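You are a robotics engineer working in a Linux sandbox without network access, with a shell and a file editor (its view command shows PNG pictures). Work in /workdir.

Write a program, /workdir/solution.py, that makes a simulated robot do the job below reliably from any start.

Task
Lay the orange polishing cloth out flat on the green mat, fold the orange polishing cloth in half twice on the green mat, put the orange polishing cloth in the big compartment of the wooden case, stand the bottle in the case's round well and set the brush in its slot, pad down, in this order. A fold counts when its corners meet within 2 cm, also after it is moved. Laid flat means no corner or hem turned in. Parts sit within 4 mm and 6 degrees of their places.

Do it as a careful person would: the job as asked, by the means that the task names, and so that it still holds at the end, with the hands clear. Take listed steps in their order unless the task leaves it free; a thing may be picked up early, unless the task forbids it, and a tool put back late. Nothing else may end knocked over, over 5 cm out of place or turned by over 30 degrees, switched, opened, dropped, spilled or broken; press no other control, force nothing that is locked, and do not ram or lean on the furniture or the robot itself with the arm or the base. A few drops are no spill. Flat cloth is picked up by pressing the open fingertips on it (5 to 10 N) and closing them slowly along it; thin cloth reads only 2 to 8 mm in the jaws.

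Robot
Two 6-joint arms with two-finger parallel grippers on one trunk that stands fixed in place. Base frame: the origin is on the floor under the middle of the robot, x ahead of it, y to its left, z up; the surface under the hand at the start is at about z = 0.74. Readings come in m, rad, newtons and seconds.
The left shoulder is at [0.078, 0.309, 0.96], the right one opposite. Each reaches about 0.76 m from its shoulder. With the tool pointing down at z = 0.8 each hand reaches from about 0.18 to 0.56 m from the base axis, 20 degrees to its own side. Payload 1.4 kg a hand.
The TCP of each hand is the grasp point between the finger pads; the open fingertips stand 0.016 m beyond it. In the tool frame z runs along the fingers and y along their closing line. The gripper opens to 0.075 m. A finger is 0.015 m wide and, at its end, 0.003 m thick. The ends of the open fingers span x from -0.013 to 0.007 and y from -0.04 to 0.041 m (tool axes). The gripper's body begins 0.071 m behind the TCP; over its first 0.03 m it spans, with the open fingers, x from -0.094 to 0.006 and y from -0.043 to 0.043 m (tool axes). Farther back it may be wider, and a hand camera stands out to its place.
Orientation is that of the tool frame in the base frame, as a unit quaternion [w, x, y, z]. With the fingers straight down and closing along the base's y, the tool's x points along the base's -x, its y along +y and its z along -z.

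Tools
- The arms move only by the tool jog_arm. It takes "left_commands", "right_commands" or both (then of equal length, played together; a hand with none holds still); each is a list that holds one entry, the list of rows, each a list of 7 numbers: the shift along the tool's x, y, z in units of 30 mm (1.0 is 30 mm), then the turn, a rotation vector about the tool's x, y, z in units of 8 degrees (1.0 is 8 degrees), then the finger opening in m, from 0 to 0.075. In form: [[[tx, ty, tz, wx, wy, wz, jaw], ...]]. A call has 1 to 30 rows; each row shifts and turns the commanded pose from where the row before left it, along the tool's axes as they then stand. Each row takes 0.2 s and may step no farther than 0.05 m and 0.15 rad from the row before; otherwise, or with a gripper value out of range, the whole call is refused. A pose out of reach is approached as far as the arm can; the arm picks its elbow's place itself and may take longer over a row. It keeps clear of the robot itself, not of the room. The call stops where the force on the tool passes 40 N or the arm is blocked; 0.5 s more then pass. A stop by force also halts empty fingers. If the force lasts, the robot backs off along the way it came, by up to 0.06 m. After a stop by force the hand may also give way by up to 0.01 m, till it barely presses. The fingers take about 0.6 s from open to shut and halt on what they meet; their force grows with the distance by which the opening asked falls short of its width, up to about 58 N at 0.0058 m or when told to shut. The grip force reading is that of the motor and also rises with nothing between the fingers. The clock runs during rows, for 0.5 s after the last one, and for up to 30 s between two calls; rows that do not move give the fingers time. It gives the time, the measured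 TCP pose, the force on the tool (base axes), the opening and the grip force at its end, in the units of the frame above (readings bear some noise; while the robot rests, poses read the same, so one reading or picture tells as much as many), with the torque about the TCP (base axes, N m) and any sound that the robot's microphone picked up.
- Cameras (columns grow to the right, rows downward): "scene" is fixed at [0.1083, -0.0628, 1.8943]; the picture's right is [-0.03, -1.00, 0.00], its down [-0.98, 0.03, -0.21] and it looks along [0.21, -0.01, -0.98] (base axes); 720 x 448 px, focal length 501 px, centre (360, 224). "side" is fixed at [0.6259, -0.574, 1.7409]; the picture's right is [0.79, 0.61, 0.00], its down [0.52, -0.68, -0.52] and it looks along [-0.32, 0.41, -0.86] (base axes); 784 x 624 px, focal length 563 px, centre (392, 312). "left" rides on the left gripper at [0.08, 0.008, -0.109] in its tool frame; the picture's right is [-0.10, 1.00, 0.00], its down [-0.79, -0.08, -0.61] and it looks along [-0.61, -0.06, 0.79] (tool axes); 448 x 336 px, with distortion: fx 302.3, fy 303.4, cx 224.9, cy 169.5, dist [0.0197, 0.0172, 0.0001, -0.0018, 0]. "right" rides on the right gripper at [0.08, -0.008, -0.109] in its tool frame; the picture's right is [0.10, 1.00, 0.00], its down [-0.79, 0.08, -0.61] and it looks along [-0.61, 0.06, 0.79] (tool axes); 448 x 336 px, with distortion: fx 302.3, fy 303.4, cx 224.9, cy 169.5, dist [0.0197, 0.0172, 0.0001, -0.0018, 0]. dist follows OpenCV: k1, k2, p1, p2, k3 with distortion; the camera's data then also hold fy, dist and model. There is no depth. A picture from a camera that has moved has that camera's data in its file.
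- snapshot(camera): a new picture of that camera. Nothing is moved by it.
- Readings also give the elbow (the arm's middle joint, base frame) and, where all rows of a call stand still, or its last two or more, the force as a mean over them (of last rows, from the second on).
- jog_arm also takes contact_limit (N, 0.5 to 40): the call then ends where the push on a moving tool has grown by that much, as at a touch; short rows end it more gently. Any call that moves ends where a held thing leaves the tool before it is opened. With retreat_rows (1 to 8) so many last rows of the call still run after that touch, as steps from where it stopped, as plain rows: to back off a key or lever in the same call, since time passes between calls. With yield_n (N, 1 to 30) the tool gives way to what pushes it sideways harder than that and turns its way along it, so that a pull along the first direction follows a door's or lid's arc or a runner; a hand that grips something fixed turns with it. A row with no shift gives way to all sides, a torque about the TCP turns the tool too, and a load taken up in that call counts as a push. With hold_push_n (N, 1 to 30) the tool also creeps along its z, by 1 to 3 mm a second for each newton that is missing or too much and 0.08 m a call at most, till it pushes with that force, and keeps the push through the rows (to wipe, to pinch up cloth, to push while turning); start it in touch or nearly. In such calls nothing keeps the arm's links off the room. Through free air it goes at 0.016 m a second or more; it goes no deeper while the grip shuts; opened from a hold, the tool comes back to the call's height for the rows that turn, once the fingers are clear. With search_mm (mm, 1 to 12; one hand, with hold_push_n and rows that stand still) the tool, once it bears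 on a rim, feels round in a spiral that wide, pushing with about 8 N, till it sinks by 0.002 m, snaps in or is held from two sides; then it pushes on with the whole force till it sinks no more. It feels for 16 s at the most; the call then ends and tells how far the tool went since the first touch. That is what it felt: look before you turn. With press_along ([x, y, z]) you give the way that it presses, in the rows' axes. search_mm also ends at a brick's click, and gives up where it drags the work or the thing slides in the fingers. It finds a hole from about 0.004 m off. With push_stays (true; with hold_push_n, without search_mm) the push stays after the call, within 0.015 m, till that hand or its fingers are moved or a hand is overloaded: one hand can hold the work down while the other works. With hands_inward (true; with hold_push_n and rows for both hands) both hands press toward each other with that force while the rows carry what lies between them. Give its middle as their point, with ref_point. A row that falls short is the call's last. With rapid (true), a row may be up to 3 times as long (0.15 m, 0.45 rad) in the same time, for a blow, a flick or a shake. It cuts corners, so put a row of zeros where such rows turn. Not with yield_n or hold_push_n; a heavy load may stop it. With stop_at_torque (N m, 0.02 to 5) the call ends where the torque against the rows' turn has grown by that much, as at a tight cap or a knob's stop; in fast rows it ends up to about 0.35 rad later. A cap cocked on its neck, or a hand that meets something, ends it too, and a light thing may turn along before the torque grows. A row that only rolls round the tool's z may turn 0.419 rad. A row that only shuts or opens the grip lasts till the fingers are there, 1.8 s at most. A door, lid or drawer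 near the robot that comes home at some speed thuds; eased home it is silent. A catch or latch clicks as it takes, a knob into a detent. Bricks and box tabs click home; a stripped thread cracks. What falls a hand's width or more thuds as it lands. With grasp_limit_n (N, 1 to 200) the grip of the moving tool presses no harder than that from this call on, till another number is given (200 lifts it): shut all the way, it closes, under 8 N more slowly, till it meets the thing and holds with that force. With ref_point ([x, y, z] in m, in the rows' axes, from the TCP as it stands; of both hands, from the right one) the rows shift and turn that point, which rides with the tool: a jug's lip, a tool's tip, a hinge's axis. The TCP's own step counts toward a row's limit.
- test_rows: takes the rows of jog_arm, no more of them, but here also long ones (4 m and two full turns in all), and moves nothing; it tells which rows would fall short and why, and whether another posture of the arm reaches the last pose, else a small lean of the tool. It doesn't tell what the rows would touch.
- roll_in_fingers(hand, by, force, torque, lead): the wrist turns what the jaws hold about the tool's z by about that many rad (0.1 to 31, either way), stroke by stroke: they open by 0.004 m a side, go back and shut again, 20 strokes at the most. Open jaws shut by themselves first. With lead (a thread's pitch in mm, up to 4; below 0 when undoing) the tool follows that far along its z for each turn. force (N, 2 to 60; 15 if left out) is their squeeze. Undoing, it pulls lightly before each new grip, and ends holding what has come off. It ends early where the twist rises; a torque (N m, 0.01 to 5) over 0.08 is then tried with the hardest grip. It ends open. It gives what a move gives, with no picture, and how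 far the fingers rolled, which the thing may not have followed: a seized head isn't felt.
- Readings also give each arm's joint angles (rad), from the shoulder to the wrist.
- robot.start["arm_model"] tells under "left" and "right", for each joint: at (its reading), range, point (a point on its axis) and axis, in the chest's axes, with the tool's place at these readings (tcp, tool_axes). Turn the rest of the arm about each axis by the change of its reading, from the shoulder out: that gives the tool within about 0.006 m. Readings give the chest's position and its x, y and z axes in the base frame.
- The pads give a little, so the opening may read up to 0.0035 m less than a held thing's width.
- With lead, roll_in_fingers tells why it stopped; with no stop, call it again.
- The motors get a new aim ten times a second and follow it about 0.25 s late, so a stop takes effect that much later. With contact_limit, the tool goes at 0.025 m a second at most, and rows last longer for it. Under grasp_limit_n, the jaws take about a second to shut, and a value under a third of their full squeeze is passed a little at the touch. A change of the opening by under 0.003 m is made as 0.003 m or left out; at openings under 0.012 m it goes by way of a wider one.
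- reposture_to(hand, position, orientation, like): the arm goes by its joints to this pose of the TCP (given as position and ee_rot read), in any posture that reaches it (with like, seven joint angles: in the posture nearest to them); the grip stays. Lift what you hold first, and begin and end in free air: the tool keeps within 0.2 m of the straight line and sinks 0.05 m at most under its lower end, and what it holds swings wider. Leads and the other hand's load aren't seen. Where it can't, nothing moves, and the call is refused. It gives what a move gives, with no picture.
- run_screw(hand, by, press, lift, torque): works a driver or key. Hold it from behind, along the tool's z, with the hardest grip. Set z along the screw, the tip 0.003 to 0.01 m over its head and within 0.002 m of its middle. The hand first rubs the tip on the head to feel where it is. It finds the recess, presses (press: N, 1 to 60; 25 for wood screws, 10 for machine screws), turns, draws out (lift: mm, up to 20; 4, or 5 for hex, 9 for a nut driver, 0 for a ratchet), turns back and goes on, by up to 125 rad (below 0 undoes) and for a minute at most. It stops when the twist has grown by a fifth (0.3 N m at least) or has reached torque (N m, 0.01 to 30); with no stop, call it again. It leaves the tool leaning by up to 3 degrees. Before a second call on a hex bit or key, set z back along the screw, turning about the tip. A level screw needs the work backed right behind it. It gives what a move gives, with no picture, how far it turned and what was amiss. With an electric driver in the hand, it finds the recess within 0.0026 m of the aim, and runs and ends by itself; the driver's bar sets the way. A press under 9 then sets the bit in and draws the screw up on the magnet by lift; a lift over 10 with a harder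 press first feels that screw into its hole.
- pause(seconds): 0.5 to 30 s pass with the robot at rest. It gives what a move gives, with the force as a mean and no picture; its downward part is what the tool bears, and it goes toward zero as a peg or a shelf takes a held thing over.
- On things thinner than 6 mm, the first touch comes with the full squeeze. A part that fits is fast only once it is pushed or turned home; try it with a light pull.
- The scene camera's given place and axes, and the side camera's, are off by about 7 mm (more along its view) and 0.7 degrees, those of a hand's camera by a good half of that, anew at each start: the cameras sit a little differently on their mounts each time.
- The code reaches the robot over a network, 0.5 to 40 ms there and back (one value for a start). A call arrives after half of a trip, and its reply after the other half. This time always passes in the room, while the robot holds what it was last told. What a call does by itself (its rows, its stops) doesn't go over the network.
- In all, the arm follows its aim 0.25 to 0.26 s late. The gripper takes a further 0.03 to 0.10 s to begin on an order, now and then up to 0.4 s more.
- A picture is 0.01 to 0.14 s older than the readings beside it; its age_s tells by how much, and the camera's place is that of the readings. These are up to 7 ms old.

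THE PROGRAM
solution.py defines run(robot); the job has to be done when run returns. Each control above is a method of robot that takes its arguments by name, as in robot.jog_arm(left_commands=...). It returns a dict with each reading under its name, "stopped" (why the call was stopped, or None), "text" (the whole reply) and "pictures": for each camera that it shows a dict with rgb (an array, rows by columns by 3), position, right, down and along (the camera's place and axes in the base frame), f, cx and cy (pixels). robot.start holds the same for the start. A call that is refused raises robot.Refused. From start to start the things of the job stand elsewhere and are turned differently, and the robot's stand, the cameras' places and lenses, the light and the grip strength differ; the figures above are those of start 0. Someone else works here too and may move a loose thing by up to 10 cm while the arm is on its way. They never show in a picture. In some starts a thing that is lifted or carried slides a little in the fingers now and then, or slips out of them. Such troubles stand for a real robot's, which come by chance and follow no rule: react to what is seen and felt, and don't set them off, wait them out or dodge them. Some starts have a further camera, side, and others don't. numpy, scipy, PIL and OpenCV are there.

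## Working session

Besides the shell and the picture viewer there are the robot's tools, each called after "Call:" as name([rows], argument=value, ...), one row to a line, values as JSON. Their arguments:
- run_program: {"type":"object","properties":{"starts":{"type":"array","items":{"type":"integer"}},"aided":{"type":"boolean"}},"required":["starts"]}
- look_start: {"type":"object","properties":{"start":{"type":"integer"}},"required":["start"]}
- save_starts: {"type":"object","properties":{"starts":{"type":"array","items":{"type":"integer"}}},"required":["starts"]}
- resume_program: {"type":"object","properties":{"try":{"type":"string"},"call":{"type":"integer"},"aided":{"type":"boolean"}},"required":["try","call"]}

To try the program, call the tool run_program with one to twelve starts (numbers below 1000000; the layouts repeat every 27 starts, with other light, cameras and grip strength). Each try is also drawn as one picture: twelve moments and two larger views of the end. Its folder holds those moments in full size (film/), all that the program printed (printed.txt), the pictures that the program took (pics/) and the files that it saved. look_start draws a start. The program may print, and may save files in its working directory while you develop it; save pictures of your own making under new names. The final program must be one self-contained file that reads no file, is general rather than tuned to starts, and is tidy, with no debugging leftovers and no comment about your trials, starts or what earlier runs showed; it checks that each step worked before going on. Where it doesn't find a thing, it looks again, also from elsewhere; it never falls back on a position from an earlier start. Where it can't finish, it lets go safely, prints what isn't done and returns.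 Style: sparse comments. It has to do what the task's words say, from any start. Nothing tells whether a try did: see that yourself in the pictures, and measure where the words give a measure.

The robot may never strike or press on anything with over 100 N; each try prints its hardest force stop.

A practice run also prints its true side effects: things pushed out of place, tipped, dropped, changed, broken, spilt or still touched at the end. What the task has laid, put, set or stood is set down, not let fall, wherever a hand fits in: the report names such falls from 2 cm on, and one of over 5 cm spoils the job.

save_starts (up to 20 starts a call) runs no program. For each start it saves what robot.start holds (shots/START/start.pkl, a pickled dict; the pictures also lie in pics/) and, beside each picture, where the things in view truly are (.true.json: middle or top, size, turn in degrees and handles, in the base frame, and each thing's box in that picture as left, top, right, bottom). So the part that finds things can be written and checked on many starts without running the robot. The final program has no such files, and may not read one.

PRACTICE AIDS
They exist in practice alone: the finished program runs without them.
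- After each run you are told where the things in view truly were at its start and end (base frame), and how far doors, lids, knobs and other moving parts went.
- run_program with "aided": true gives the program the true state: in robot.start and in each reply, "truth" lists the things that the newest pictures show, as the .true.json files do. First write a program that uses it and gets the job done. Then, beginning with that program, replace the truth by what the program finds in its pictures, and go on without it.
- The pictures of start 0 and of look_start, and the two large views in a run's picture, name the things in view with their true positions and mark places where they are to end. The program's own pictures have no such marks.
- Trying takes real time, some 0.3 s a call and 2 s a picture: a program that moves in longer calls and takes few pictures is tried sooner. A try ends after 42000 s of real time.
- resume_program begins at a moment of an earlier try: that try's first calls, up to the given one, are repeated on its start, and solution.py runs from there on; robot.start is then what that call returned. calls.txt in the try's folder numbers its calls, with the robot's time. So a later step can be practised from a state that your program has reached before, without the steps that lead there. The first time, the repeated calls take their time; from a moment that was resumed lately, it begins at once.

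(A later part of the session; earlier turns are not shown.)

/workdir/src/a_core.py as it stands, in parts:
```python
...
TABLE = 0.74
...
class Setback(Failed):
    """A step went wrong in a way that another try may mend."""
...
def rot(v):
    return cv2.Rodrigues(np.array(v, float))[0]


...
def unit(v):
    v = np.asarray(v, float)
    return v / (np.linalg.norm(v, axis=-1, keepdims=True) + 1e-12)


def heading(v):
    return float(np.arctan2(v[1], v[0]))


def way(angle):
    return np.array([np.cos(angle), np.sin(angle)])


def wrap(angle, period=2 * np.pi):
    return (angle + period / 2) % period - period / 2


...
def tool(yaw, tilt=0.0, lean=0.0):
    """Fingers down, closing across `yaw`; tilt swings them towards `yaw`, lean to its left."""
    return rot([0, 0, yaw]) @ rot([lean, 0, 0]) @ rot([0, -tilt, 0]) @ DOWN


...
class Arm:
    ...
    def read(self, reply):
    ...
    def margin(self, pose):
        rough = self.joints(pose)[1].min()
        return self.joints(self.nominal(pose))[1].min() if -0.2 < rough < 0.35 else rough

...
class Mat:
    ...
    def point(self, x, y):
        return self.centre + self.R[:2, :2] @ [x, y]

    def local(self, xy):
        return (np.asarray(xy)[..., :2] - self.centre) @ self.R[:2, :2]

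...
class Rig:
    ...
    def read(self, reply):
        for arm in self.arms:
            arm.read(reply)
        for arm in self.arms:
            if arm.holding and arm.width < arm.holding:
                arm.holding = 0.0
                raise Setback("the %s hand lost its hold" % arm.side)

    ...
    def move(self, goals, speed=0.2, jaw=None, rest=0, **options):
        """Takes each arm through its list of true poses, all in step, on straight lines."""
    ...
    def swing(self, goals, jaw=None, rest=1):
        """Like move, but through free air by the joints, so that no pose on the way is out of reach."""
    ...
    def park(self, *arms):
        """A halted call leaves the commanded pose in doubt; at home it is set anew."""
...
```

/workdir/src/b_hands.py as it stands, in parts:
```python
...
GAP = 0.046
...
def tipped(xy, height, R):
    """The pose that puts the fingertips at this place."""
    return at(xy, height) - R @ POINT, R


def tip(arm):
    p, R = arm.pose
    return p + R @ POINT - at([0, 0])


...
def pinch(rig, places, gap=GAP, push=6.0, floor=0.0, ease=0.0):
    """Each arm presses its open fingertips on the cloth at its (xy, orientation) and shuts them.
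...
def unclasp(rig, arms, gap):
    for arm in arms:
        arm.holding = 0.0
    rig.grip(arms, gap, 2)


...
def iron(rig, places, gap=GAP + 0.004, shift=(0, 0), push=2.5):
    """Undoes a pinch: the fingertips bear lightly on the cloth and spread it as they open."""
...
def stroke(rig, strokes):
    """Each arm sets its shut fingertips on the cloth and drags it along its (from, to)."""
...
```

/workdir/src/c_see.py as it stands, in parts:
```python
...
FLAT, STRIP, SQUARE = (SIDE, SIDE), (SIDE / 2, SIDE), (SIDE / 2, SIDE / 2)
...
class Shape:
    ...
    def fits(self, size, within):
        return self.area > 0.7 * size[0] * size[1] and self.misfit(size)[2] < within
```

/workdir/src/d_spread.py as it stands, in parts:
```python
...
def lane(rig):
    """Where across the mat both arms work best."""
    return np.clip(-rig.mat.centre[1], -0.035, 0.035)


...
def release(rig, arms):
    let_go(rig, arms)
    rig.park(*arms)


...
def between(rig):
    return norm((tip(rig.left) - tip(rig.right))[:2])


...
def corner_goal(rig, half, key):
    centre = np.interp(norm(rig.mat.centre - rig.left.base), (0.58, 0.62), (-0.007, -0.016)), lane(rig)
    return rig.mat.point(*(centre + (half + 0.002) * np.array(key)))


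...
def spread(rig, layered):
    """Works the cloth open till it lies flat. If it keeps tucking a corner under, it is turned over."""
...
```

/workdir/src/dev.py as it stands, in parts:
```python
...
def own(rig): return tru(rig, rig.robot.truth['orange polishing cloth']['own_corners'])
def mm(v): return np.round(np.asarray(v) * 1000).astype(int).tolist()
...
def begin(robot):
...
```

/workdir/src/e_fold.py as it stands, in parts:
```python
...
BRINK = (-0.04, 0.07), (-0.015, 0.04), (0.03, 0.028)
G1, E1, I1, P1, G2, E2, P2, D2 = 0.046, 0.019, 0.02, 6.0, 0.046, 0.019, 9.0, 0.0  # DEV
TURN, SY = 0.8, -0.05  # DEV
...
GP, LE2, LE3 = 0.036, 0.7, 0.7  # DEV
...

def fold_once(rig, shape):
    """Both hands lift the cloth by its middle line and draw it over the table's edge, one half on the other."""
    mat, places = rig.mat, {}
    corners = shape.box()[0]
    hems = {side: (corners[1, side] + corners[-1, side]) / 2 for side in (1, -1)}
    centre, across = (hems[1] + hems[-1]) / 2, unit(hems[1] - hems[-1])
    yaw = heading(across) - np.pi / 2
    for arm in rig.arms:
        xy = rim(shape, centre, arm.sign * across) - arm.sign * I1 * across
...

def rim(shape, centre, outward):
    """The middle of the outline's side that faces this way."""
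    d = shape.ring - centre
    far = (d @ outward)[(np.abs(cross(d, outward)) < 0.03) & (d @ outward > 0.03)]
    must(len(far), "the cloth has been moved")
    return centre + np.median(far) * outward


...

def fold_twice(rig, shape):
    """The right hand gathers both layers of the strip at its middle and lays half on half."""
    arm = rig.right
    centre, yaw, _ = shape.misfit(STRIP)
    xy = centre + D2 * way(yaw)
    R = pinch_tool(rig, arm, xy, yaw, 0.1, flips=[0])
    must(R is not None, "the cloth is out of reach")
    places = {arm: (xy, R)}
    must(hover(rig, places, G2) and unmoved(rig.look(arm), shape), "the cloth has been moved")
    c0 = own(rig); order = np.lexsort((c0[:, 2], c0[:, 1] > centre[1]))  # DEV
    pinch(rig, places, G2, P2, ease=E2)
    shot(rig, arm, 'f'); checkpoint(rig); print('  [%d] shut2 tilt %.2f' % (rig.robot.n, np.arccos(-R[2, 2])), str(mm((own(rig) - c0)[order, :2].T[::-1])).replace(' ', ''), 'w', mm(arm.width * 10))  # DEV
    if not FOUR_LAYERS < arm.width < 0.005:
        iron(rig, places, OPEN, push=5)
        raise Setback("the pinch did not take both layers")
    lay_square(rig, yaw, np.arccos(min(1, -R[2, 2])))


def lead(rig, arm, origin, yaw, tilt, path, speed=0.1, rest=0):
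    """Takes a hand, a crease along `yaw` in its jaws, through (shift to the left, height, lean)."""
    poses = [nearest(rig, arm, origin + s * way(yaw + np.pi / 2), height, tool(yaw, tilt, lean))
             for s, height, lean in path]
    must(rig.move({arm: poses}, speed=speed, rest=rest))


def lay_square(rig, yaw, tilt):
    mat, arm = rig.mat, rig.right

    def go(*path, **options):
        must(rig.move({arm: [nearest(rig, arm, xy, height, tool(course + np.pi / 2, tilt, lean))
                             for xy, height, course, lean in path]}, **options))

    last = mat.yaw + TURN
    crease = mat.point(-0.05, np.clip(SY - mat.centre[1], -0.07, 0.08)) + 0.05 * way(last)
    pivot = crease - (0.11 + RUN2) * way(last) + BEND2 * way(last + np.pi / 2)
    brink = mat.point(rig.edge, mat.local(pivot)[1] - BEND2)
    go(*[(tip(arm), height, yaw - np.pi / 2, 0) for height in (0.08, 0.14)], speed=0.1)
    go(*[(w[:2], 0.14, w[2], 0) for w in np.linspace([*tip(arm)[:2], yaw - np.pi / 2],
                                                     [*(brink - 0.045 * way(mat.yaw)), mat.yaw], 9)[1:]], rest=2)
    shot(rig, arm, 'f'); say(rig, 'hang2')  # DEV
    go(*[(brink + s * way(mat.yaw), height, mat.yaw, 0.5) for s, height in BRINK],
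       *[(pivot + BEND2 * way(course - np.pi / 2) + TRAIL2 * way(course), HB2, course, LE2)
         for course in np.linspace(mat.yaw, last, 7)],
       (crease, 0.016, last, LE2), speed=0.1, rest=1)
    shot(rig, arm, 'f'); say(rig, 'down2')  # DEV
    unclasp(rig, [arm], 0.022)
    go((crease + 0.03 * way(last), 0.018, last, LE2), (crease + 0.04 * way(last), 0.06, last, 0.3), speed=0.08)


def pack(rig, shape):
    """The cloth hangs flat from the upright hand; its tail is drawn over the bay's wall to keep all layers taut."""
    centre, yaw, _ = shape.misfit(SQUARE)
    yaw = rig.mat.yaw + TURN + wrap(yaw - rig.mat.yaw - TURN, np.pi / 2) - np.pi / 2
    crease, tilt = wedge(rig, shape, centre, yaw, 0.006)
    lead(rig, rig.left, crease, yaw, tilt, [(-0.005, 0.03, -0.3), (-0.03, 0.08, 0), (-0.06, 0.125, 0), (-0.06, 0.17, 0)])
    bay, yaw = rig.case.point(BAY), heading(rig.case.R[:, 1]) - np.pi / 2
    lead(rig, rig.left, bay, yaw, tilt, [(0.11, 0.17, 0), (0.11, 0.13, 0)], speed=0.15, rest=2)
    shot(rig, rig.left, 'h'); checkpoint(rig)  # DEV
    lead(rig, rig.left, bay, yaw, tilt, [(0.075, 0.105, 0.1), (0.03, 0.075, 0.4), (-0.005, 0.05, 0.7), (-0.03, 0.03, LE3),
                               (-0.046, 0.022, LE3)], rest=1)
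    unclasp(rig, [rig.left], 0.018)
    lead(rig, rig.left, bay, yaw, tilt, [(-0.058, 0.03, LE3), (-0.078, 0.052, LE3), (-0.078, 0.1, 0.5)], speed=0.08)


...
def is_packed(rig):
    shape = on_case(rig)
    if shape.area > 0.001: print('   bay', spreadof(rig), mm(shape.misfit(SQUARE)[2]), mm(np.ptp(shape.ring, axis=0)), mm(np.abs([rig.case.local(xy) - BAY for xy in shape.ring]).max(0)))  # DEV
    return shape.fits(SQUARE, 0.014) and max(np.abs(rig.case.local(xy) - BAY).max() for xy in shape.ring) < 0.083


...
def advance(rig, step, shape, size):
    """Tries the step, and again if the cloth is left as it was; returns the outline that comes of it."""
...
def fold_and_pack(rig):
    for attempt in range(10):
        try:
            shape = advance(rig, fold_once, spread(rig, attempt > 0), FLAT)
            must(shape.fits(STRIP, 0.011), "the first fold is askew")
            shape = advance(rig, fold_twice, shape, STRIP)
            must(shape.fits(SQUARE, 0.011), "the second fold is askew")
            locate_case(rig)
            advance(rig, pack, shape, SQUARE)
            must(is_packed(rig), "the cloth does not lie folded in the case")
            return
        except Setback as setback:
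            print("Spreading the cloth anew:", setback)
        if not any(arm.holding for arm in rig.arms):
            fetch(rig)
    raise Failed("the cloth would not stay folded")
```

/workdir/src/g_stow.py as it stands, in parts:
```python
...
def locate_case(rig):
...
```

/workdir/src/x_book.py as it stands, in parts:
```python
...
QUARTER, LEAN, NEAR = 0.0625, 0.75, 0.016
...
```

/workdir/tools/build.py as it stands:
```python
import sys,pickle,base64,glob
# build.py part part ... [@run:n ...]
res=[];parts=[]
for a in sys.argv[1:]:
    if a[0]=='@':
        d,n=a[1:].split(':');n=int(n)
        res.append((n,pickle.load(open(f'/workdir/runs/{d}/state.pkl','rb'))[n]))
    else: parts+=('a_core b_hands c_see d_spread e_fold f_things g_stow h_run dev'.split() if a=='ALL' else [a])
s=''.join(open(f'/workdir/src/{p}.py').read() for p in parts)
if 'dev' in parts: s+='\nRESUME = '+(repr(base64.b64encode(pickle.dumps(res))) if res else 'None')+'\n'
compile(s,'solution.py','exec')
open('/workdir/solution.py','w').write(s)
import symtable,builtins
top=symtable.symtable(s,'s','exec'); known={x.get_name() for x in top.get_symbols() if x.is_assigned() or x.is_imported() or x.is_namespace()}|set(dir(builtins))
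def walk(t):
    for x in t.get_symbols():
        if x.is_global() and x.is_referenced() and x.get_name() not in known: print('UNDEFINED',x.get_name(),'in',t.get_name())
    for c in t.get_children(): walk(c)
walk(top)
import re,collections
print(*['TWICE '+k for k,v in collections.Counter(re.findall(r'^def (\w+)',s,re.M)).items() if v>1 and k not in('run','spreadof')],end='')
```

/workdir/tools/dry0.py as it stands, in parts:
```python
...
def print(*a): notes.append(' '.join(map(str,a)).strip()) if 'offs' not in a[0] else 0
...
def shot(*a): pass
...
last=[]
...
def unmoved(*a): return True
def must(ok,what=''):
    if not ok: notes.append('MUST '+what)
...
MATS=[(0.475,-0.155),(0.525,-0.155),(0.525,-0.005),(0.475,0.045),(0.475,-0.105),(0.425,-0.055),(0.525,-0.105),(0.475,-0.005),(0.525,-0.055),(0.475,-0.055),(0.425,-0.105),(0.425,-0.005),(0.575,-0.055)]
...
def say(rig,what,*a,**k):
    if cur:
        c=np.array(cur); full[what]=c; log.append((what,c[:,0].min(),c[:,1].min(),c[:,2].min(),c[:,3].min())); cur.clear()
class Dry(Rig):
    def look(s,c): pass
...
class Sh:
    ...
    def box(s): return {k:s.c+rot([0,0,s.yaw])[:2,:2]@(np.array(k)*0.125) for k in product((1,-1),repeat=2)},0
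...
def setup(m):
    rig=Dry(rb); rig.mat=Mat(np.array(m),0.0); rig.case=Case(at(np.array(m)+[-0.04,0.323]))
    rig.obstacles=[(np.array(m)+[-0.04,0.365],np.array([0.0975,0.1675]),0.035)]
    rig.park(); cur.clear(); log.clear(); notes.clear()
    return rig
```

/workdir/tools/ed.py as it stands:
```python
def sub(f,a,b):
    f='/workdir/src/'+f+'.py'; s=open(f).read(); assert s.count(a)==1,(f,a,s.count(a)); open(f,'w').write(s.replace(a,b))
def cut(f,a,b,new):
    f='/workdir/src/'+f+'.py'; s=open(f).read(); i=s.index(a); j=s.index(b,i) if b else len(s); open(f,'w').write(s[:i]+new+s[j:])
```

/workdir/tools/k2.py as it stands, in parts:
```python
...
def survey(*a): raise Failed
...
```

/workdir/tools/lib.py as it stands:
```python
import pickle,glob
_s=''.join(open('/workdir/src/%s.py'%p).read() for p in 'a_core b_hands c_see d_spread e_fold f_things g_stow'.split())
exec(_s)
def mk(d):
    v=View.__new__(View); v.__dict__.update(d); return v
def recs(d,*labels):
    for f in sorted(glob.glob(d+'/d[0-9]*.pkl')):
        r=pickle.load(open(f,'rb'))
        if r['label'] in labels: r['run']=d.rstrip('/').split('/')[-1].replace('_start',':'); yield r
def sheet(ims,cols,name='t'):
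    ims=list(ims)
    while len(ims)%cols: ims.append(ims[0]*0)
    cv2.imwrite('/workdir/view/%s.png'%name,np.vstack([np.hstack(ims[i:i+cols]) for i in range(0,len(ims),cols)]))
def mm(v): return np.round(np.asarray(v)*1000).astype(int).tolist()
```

View /workdir/view/t.png

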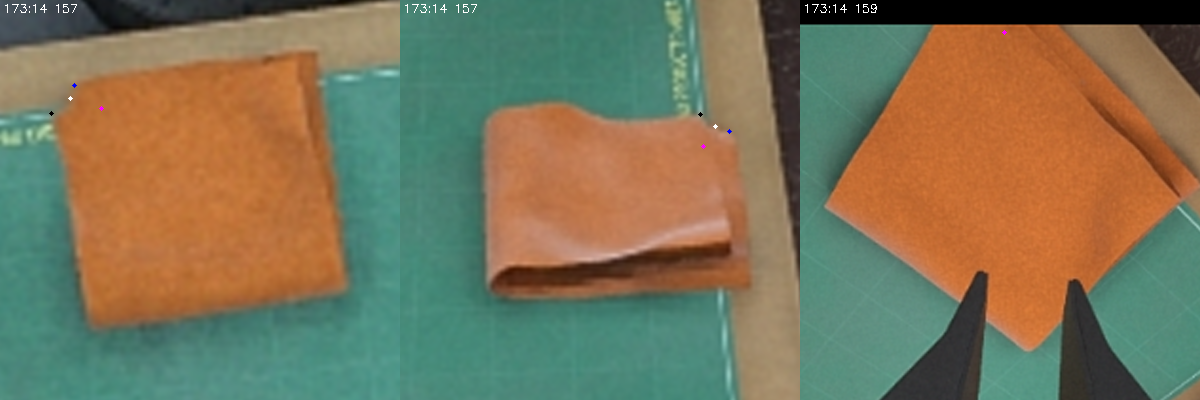

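```bash
cd /workdir && python3 - <<'E'
exec(open('tools/ed.py').read())
cut('e_fold', "def fold_once", "def rim(", '''def take_middle(rig, shape):
    """Each hand pinches the cloth's middle line halfway between the centre and the hem."""
    corners = shape.box()[0]
    hems = {side: (corners[1, side] + corners[-1, side]) / 2 for side in (1, -1)}
    centre, across = (hems[1] + hems[-1]) / 2, unit(hems[1] - hems[-1])
    centre = (rim(shape, centre, across) + rim(shape, centre, -across)) / 2
    places = {arm: (centre + arm.sign * QUARTER * across, tool(heading(-arm.sign * across), TILT)) for arm in rig.arms}
    if min(arm.margin(tipped(xy, 0, R)) for arm, (xy, R) in places.items()) < 0.04:
        near = {arm: corners[-1, arm.sign] + 0.014 * np.array([1, -arm.sign]) for arm in rig.arms}
        stroke(rig, {arm: (xy, xy + [-0.022, 0.004]) for arm, xy in near.items()})
        raise Setback("the cloth was out of reach")
    must(rig.swing({arm: tipped(xy + arm.sign * 0.04 * across, 0.06, R) for arm, (xy, R) in places.items()}, jaw=GAP))
    must(all(unmoved(rig.look(arm), shape) for arm in places), "the cloth has been moved")
    if not (pinch(rig, places, ease=0.019) and halved(rig, places)):
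        iron(rig, places)
        raise Setback("the pinch missed the middle")
    say(rig, 'pinched')  # DEV


def pair(rig, path, **options):
    """Moves the two hands that hold the crease through (middle, height, yaw, gap, shut, lean, roll). `shut` turns them
    like the covers of a book, `lean` parts their bodies and `roll` inclines both to the left."""
    def pose(arm, middle, height, yaw, gap, shut=0.0, lean=0.0, roll=0.0):
        frame = rot([0, 0, yaw]) @ rot([-roll, 0, 0])
        offset = frame @ [0, arm.sign * gap / 2, 0]
        R = frame @ tool(arm.sign * (shut - np.pi / 2), TILT, -arm.sign * lean)
        return tipped(middle + offset[:2], height + offset[2], R)

    must(rig.move({arm: [pose(arm, *step) for step in path] for arm in rig.arms}, **options))


def fold(rig, shape):
    """The cloth is lifted by its middle line and laid down halved. The hands keep their hold on the crease, close
    the strip like a book and lay it down again."""
    mat, (left, right) = rig.mat, rig.arms
    take_middle(rig, shape)
    gap, middle, yaw = between(rig), (tip(left) + tip(right))[:2] / 2, mat.yaw
    x = np.clip(mat.local([0.44, 0])[0], -0.078, 0.0)
    spot = mat.point(x, np.clip(-mat.centre[1], -0.04, 0.06))
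    pair(rig, [(middle - [0.01, 0], 0.06, yaw, gap), (spot, 0.14, yaw, gap)], speed=0.1)
    if LAY1:  # DEV
      pair(rig, [(mat.point(rig.edge + s, lane(rig)), height, yaw, gap) for s, height in ((-0.045, 0.14), *BRINK)]
         + [(mat.point(-0.03, lane(rig)), 0.015, yaw, gap)], speed=0.12, rest=2)
      shot(rig, 'side' if 'side' in rig.fixed else 'scene', 'f'); say(rig, 'down1')  # DEV
      pair(rig, [(mat.point(-0.05, lane(rig)), 0.07, yaw, gap), (spot, 0.15, yaw, gap)], speed=0.12)
    pair(rig, [(spot, 0.15, yaw, np.hypot(NEAR * np.sin(shut), gap * np.cos(shut)), shut, LEAN * (shut / 1.57) ** 1.1)
               for shut in np.linspace(0, np.pi / 2, 7)], speed=0.12, rest=1)
    shot(rig, left, 'f'); say(rig, 'shut ' + spreadof(rig))  # DEV
    crease = mat.point(x, np.clip(-mat.centre[1], 0.0, END))
    pair(rig, [(crease + s * way(yaw + np.pi / 2), height, yaw, NEAR, np.pi / 2, LEAN, roll) for s, height, roll in RAMP],
         speed=0.12, rest=1)
    shot(rig, right, 'f'); say(rig, 'down ' + spreadof(rig))  # DEV
    unclasp(rig, [left], 0.012)
    lead(rig, left, crease, yaw, TILT, [(0.035, 0.03, -0.8), (0.06, 0.08, -0.6)], speed=0.08)
    rig.park(left)
    lead(rig, right, crease, yaw, TILT, [(UPPER, 0.018, -0.6)], rest=1)
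    unclasp(rig, [right], 0.02)
    lead(rig, right, crease, yaw, TILT, [(UPPER + 0.035, 0.022, -0.5), (UPPER + 0.045, 0.08, 0)], speed=0.08)


''')
cut('e_fold', "def fold_twice", "def lead(", "")
cut('e_fold', "def lay_square", "def pack(", "")
cut('e_fold', "G1, E1, I1", "GP, LE2", '''QUARTER, TILT, LEAN, NEAR = 0.0655, 0.47, 0.58, 0.016
RAMP = (-0.16, 0.15, 0), (-0.16, 0.125, 0), (-0.115, 0.1, 0.2), (-0.075, 0.07, 0.4), (-0.035, 0.038, 0.35), (0, 0.018, 0.27)
LAY1, END, UPPER = True, 0.075, 0.016  # DEV
''')
sub('e_fold', "    yaw = rig.mat.yaw + TURN + wrap(yaw - rig.mat.yaw - TURN, np.pi / 2) - np.pi / 2\n", "    yaw = wrap(yaw, np.pi / 2)\n")
sub('e_fold', '''            shape = advance(rig, fold_once, spread(rig, attempt > 0), FLAT)
            must(shape.fits(STRIP, 0.011), "the first fold is askew")
            shape = advance(rig, fold_twice, shape, STRIP)
            must(shape.fits(SQUARE, 0.011), "the second fold is askew")
''', '''            shape = advance(rig, fold, spread(rig, attempt > 0), FLAT)
            must(shape.fits(SQUARE, 0.011), "the folds are askew")
''')
E
cat > tools/dry3.py <<'E'
exec(open('/workdir/tools/dry0.py').read())
def halved(*a): return True
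def checkpoint(*a): pass
def spreadof(*a): return ''
def Shape(*a,**k): return last[-1]
for m in MATS:
    rig=setup(m); rig.edge=-0.185; rig.fixed={}
    c=corner_goal(rig,-0.002,(0,0))
    try: fold(rig,Sh(c,0,FLAT))
    except Setback: say(rig,'OOR'); fold(rig,Sh(c-[0.022,0],0,FLAT))
    release(rig,rig.arms); say(rig,'rel')
    c=rig.mat.point(np.clip(0.44-m[0],-0.078,0),np.clip(-m[1],0,END)-0.04)
    pack(rig,Sh(c,0,SQUARE)); say(rig,'pack')
    builtins.print(m,' '.join('%s %.2f/%d%s'%(w.strip()[:5],min(a,b),1000*c,'' if d else '!') for w,a,b,c,d in log),notes)
E
python3 tools/dry3.py; grep -n "def raised" -A2 tools/dry0.py; grep -o "min(clearance.*" tools/dry0.py
```

```text
min(clearance(s,raised(a.aim,0.006+max(0,-(a.aim[0]+a.aim[1]@POINT)[2]+TABLE))).min()>-0.005 for a in s.arms)])Traceback (most recent call last):
  File "/workdir/tools/dry3.py", line 13, in <module>
    pack(rig,Sh(c,0,SQUARE)); say(rig,'pack')
    ~~~~^^^^^^^^^^^^^^^^^^^^
  File "<string>", line 1484, in pack
  File "<string>", line 1469, in wedge
Setback: the left hand did not get under all layers
```

```bash
cd /workdir && sed -i 's/^def checkpoint/FOUR_LAYERS=0.001\ndef checkpoint/' tools/dry3.py && python3 tools/dry3.py
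```

```text
(0.475, -0.155) pinch 0.31/36 down1 0.32/36 shut 0.29/17 down 0.09/17 rel 0.27/17 shut  0.14/305 pack 0.11/237 []
(0.525, -0.155) OOR 0.31/93 pinch 0.14/36 down1 0.10/36 shut 0.13/17 down 0.06/17 rel 0.24/17 shut  0.09/307 pack 0.11/240 []
(0.525, -0.005) pinch 0.33/36 down1 0.36/36 shut 0.53/17 down 0.49/17 rel 0.12/17 shut  0.15/358 pack 0.11/308 []
(0.475, 0.045) pinch 0.34/36 down1 0.61/36 shut 0.58/17 down 0.73/17 rel 0.11/17 shut  0.08/383 pack 0.12/337 []
(0.475, -0.105) pinch 0.34/36 down1 0.48/36 shut 0.47/17 down 0.37/17 rel 0.12/17 shut  0.13/333 pack 0.11/283 []
(0.425, -0.055) pinch 0.35/36 down1 0.49/36! shut 0.62/17 down 0.59/17 rel 0.12/17 shut  0.13/345 pack 0.12/298 []
(0.525, -0.105) pinch 0.18/36 down1 0.21/36 shut 0.32/17 down 0.34/17 rel 0.12/17 shut  0.12/338 pack 0.11/286 []
(0.475, -0.005) pinch 0.34/36 down1 0.62/36 shut 0.58/17 down 0.52/17 rel 0.12/17 shut  0.19/355 pack 0.11/305 []
(0.525, -0.055) pinch 0.29/36 down1 0.32/36 shut 0.48/17 down 0.49/17 rel 0.12/17 shut  0.15/358 pack 0.11/308 []
(0.475, -0.055) pinch 0.34/36 down1 0.62/36 shut 0.58/17 down 0.52/17 rel 0.12/17 shut  0.19/355 pack 0.11/305 []
(0.425, -0.105) pinch 0.35/36 down1 0.38/36! shut 0.55/17 down 0.44/17 rel 0.12/17 shut  0.14/325 pack 0.11/276 []
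(0.425, -0.005) pinch 0.35/36 down1 0.55/36! shut 0.62/17 down 0.59/17 rel 0.12/17 shut  0.13/345 pack 0.12/298 []
(0.575, -0.055) OOR 0.31/92 pinch 0.15/36 down1 0.10/36 shut 0.14/17 down 0.23/17 rel 0.12/17 shut  0.12/383 pack 0.11/315 []
```

```bash
cd /workdir && cat > src/exp75.py <<'E'
def main(robot):
    global LIMIT
    LIMIT = 900
    rig = begin(robot)
    shape = survey(rig); say(rig, 'flat')
    shape = advance(rig, fold, shape, FLAT)
    locate_case(rig)
    advance(rig, pack, shape, SQUARE)
    say(rig, 'PACKED %s %s' % (is_packed(rig), spreadof(rig)))
E
python3 - <<'E'
exec(open('/workdir/tools/ed.py').read())
import re
s=open('/workdir/src/e_fold.py').read()
s=re.sub(r".*'c1' if size == FLAT.*\n","",s)
open('/workdir/src/e_fold.py','w').write(s)
E
python3 tools/build.py ALL exp75 @166_start14:117
```

```text
(no output)
```

Call:
resume_program(try="166_start14", call=117, aided=true)

```text
start 14: the program ran to its end; ended at 292 s after 77 calls; force stops 0; side effects: none; picture: runs/174_start14/film.png
truly, at the start (base frame, m): orange polishing cloth middle [0.465, -0.309, 0.757], its own corners [[0.476, -0.193, 0.741], [0.47, -0.289, 0.741], [0.515, -0.383, 0.744], [0.474, -0.254, 0.773]], 24% lying open; green mat top [0.525, -0.055, 0.74], turned -90.0 degrees; big compartment of the wooden case top [0.485, 0.298, 0.75], turned -90.0 degrees; cleaner bottle middle [0.523, 0.543, 0.789], turned -73.0 degrees; record brush middle [0.449, 0.432, 0.76], turned -81.0 degrees; cleaning job tray middle [0.485, 0.31, 0.747], turned -90.0 degrees; wooden case middle [0.485, 0.268, 0.758], turned -90.0 degrees
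truly, at the end (base frame, m): orange polishing cloth middle [0.441, 0.008, 0.745], its own corners [[0.37, -0.042, 0.756], [0.388, -0.047, 0.755], [0.387, -0.047, 0.757], [0.395, -0.026, 0.741]], 27% lying open; green mat top [0.525, -0.055, 0.74], turned -90.0 degrees; big compartment of the wooden case top [0.485, 0.298, 0.75], turned -90.0 degrees; cleaner bottle middle [0.523, 0.543, 0.789], turned -73.0 degrees; record brush middle [0.449, 0.432, 0.76], turned -81.0 degrees; wooden case middle [0.485, 0.268, 0.758], turned -90.0 degrees; cleaning job tray middle [0.485, 0.31, 0.747], turned -90.0 degrees; channel one fader middle [0.484, -0.698, 0.789], slid to 0.0 (shut 0.0, open 0.07); channel two fader middle [0.481, -0.728, 0.789], slid to 0.008 (shut 0.0, open 0.07); channel three fader middle [0.466, -0.755, 0.789], slid to 0.004 (shut 0.0, open 0.07); channel four fader middle [0.451, -0.781, 0.789], slid to 0.0 (shut 0.0, open 0.07)
truly, parts that move: channel one fader slides from 0 (shut) to 70 (open) mm: 0 at the start, 0 to 0 on the way, 0 at the end; channel two fader slides from 0 (shut) to 70 (open) mm: 8 at the start, 8 to 8 on the way, 8 at the end; channel three fader slides from 0 (shut) to 70 (open) mm: 4 at the start, 4 to 4 on the way, 4 at the end; channel four fader slides from 0 (shut) to 70 (open) mm: 0 at the start, 0 to 0 on the way, 0 at the end
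```

```bash
cd /workdir; cut -c1-200 runs/174*/log.txt; G=1 S=0.3 python3 tools/fp.py f,survey,h,bay 5 360 '174*:132:999'
```

```text
[122 177s] flat open 1.00 top 9 [[-127,168,1],[-136,-84,7],[118,-93,1],[123,159,2]] w [0, 0]
  [132] tent l [107, 108] true [105, -105] [-55, -58] w 19
  [133] tent r [106, 109] true [104, -107] [-59, -60] w 19
[133 197s] pinched open 0.82 top 41 [[-108,167,1],[-115,-83,7],[96,-91,1],[101,157,2]] w [19, 19]
[136 204s] down1 open 0.45 top 32 [[-137,163,1],[-137,-88,7],[-130,-93,1],[-137,154,1]] w [19, 19]
[139 211s] shut 19/19 open 0.11 top 160 [[-139,60,40],[-128,66,37],[-135,51,31],[-132,70,34]] w [19, 19]
[141 216s] down 51/51 open 0.27 top 38 [[-146,-33,4],[-127,-46,3],[-118,-65,3],[-123,-14,1]] w [19, 19]
[152 233s] fold [93, 119, 7] open 0.26 top 21 [[-146,-31,5],[-127,-38,9],[-129,-42,13],[-123,-11,1]] w [252, 233]
   spread 32/34 extents [132, 133] yaw -0.02
[161 249s] shut tilt 0.00 open 0.26 top 20 [[-147,-36,8],[-128,-42,7],[-129,-45,11],[-123,-14,1]] w [19, 233]
  setback pack the left hand did not get under all layers
[168 258s] pack [92, 119, 7] open 0.27 top 21 [[-150,-16,13],[-130,-23,14],[-132,-24,18],[-123,1,1]] w [248, 233]
   spread 32/34 extents [133, 137] yaw -0.03
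[173 266s] shut tilt 0.00 open 0.27 top 20 [[-150,-21,15],[-131,-27,15],[-133,-26,17],[-125,-3,1]] w [19, 233]
  setback pack the left hand did not get under all layers
[180 274s] pack [91, 122, 6] open 0.27 top 20 [[-153,3,16],[-135,-3,15],[-136,-4,17],[-127,19,1]] w [255, 233]
   spread 31/34 extents [132, 134] yaw -0.08
[185 282s] shut tilt 0.00 open 0.26 top 20 [[-153,-3,16],[-135,-8,15],[-136,-8,16],[-129,15,1]] w [19, 233]
  setback pack the left hand did not get under all layers
[192 290s] pack [92, 122, 5] open 0.27 top 20 [[-155,14,16],[-137,9,15],[-138,9,17],[-130,30,1]] w [255, 233]
   spread 30/33 extents [130, 134] yaw -0.11
   bay 30/33 49 [129, 56] [108, 271]
[194 292s] PACKED False 30/33 open 0.27 top 20 [[-155,14,16],[-137,9,15],[-138,9,17],[-130,30,1]] w [751, 233]
```

View /workdir/view/t.png

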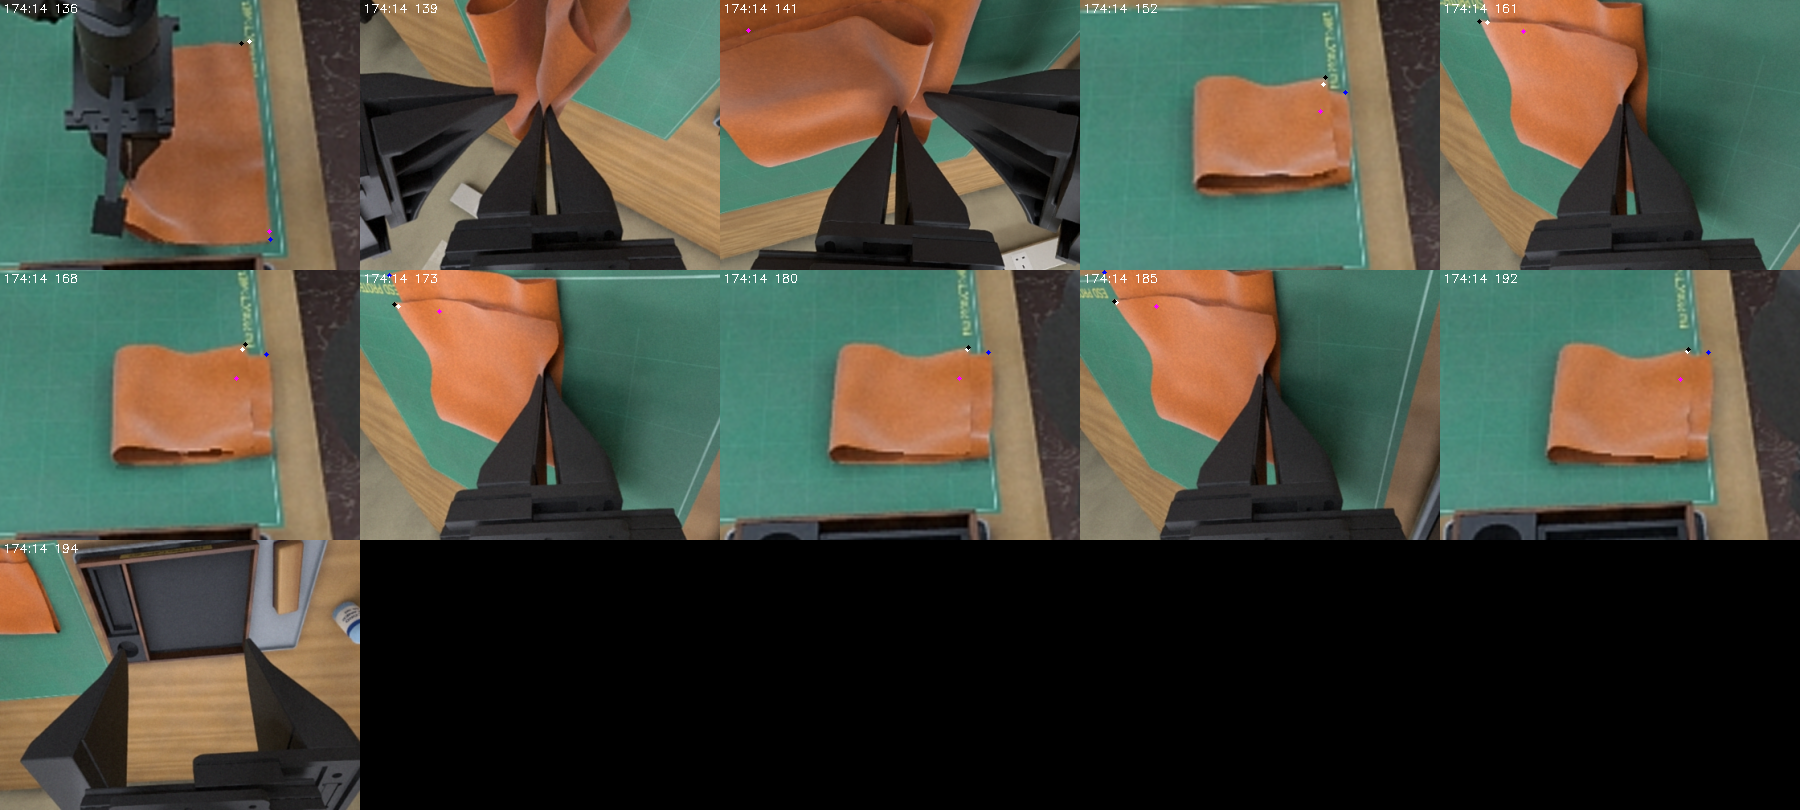

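```bash
cd /workdir && cat > src/exp76.py <<'E'
def main(robot):
    global LIMIT
    LIMIT = 900
    rig = begin(robot)
    shape = survey(rig); say(rig, 'flat')
    mat, (left, right) = rig.mat, rig.arms
    take_middle(rig, shape)
    gap, middle, yaw = between(rig), (tip(left) + tip(right))[:2] / 2, mat.yaw
    x = -0.078
    spot = mat.point(x, np.clip(-mat.centre[1], -0.04, 0.06))
    pair(rig, [(middle - [0.01, 0], 0.06, yaw, gap), (spot, 0.14, yaw, gap)], speed=0.1)
    pair(rig, [(spot, 0.15, yaw, np.hypot(NEAR * np.sin(shut), gap * np.cos(shut)), shut, LEAN * (shut / 1.57) ** 1.1)
               for shut in np.linspace(0, np.pi / 2, 7)], speed=0.12, rest=1)
    shot(rig, left, 'x'); say(rig, 'shut ' + spreadof(rig))
    variants(rig, spot)

def rel(rig, name, yaw):
    shot(rig, rig.right, 'f'); checkpoint(rig); c = own(rig)[:, :2]; Rz = rot([0, 0, yaw])[:2, :2]
    l, r = tip(rig.left)[:2], tip(rig.right)[:2]
    print(name, rig.robot.n, mm([(c[3] - l) @ Rz, (c[0] - l) @ Rz, (c[1] - r) @ Rz, (c[2] - r) @ Rz]), mm(own(rig)[[3, 0, 1, 2], 2] - TABLE), 'tips', mm(rig.mat.local(l)), mm((r - l) @ Rz))

def variants(rig, spot):
    yaw = rig.mat.yaw
    V = dict(base=(RAMP, 0.12),
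      long=([(-0.22, 0.15, 0), (-0.22, 0.12, 0), (-0.17, 0.108, 0.1), (-0.12, 0.092, 0.2), (-0.075, 0.07, 0.4), (-0.035, 0.038, 0.35), (0, 0.018, 0.27)], 0.12),
      fast=([(-0.22, 0.15, 0), (-0.22, 0.12, 0), (-0.18, 0.11, 0.1), (-0.14, 0.098, 0.2), (-0.1, 0.085, 0.3), (-0.067, 0.063, 0.35), (-0.035, 0.038, 0.35), (0, 0.018, 0.27)], 0.21),
      rolled=([(-0.22, 0.15, 0.3), (-0.22, 0.12, 0.45), (-0.17, 0.108, 0.5), (-0.12, 0.092, 0.55), (-0.075, 0.07, 0.55), (-0.035, 0.045, 0.5), (0, 0.022, 0.35)], 0.12),
      noroll=([(-0.22, 0.15, 0), (-0.22, 0.12, 0), (-0.17, 0.108, 0), (-0.12, 0.092, 0), (-0.075, 0.07, 0), (-0.035, 0.038, 0.1), (0, 0.018, 0.27)], 0.12),
      steep=([(-0.2, 0.15, 0), (-0.2, 0.12, 0), (-0.17, 0.108, 0.1), (-0.145, 0.085, 0.2), (-0.11, 0.055, 0.4), (-0.035, 0.04, 0.35), (0, 0.018, 0.27)], 0.12))
    for name, (path, speed) in V.items():
        P = lambda path: [(spot + s * way(yaw + np.pi / 2), height, yaw, NEAR, np.pi / 2, LEAN, roll) for s, height, roll in path]
        pair(rig, P(path[:2]), speed=0.15, rest=1); rel(rig, '   hang', yaw)
        pair(rig, P(path[2:]), speed=speed, rest=1); rel(rig, name, yaw)
        pair(rig, P([(-0.02, 0.06, 0.2), (-0.07, 0.14, 0)]), speed=0.15)
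E
python3 tools/build.py ALL exp76 @166_start14:117
```

```text
(no output)
```

Call:
resume_program(try="166_start14", call=117, aided=true)

```text
start 14: the program ran to its end; ended at 243 s after 49 calls; force stops 0; side effects: care cloth is still touched; picture: runs/175_start14/film.png
truly, at the start (base frame, m): orange polishing cloth middle [0.465, -0.309, 0.757], its own corners [[0.476, -0.193, 0.741], [0.47, -0.289, 0.741], [0.515, -0.383, 0.744], [0.474, -0.254, 0.773]], 24% lying open; green mat top [0.525, -0.055, 0.74], turned -90.0 degrees; big compartment of the wooden case top [0.485, 0.298, 0.75], turned -90.0 degrees; cleaner bottle middle [0.523, 0.543, 0.789], turned -73.0 degrees; record brush middle [0.449, 0.432, 0.76], turned -81.0 degrees; cleaning job tray middle [0.485, 0.31, 0.747], turned -90.0 degrees; wooden case middle [0.485, 0.268, 0.758], turned -90.0 degrees
truly, at the end (base frame, m): orange polishing cloth middle [0.447, -0.074, 0.823], its own corners [[0.382, -0.089, 0.772], [0.408, -0.078, 0.762], [0.397, -0.091, 0.76], [0.396, -0.081, 0.764]], 11% lying open; green mat top [0.525, -0.055, 0.74], turned -90.0 degrees; big compartment of the wooden case top [0.485, 0.298, 0.75], turned -90.0 degrees; cleaner bottle middle [0.523, 0.543, 0.789], turned -73.0 degrees; record brush middle [0.449, 0.432, 0.76], turned -81.0 degrees; wooden case middle [0.485, 0.268, 0.758], turned -90.0 degrees; cleaning job tray middle [0.485, 0.31, 0.747], turned -90.0 degrees
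truly, parts that move: channel one fader slides from 0 (shut) to 70 (open) mm: 0 at the start, 0 to 0 on the way, 0 at the end; channel two fader slides from 0 (shut) to 70 (open) mm: 8 at the start, 8 to 8 on the way, 8 at the end; channel three fader slides from 0 (shut) to 70 (open) mm: 4 at the start, 4 to 4 on the way, 4 at the end; channel four fader slides from 0 (shut) to 70 (open) mm: 0 at the start, 0 to 0 on the way, 0 at the end
```

```bash
cd /workdir; cut -c1-200 runs/175*/log.txt; G=1 S=0.3 python3 tools/fp.py f 6 300 '175*:132:999'
```

```text
[122 177s] flat open 1.00 top 9 [[-127,168,1],[-136,-84,7],[118,-93,1],[123,159,2]] w [0, 0]
  [132] tent l [107, 108] true [105, -105] [-55, -58] w 19
  [133] tent r [106, 107] true [103, -107] [-59, -59] w 19
[133 192s] pinched open 0.82 top 41 [[-109,167,1],[-114,-83,8],[96,-90,1],[101,158,2]] w [19, 19]
[136 199s] shut 28/28 open 0.10 top 160 [[-136,76,42],[-129,73,39],[-131,53,29],[-124,80,34]] w [19, 19]
   hang 138 [[-51, 5], [-61, -11], [-50, 12], [-56, -3]] [15, 23, 16, 10] tips [-79, -94] [2, -18]
base 140 [[-57, -107], [-66, -102], [-48, -95], [-35, -116]] [1, 1, 1, 1] tips [-77, 63] [-2, -16]
   hang 143 [[-50, -7], [-60, -20], [-42, 14], [-55, 0]] [11, 19, 5, 3] tips [-79, -155] [2, -17]
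long 145 [[-57, -110], [-67, -104], [-41, -98], [-39, -112]] [1, 1, 1, 1] tips [-78, 65] [-1, -17]
   hang 148 [[-51, -8], [-61, -21], [-40, 14], [-53, -2]] [12, 20, 5, 3] tips [-78, -156] [0, -17]
fast 150 [[-58, -107], [-69, -101], [-40, -96], [-40, -109]] [1, 1, 1, 1] tips [-77, 63] [0, -16]
   hang 153 [[-47, -5], [-58, -19], [-44, 3], [-56, -11]] [2, 13, 8, 8] tips [-80, -155] [2, -14]
rolled 155 [[-56, -112], [-69, -104], [-50, -94], [-48, -107]] [1, 1, 3, 1] tips [-78, 63] [2, -14]
   hang 158 [[-50, -9], [-61, -22], [-40, 15], [-54, -1]] [13, 21, 7, 4] tips [-79, -155] [2, -18]
noroll 160 [[-59, -106], [-69, -101], [-37, -97], [-36, -113]] [1, 2, 1, 1] tips [-78, 64] [1, -15]
   hang 163 [[-51, -6], [-62, -20], [-37, 13], [-52, -3]] [13, 21, 6, 4] tips [-77, -137] [-1, -15]
steep 165 [[-59, -106], [-68, -104], [-43, -96], [-40, -112]] [1, 1, 2, 1] tips [-79, 62] [2, -16]
```

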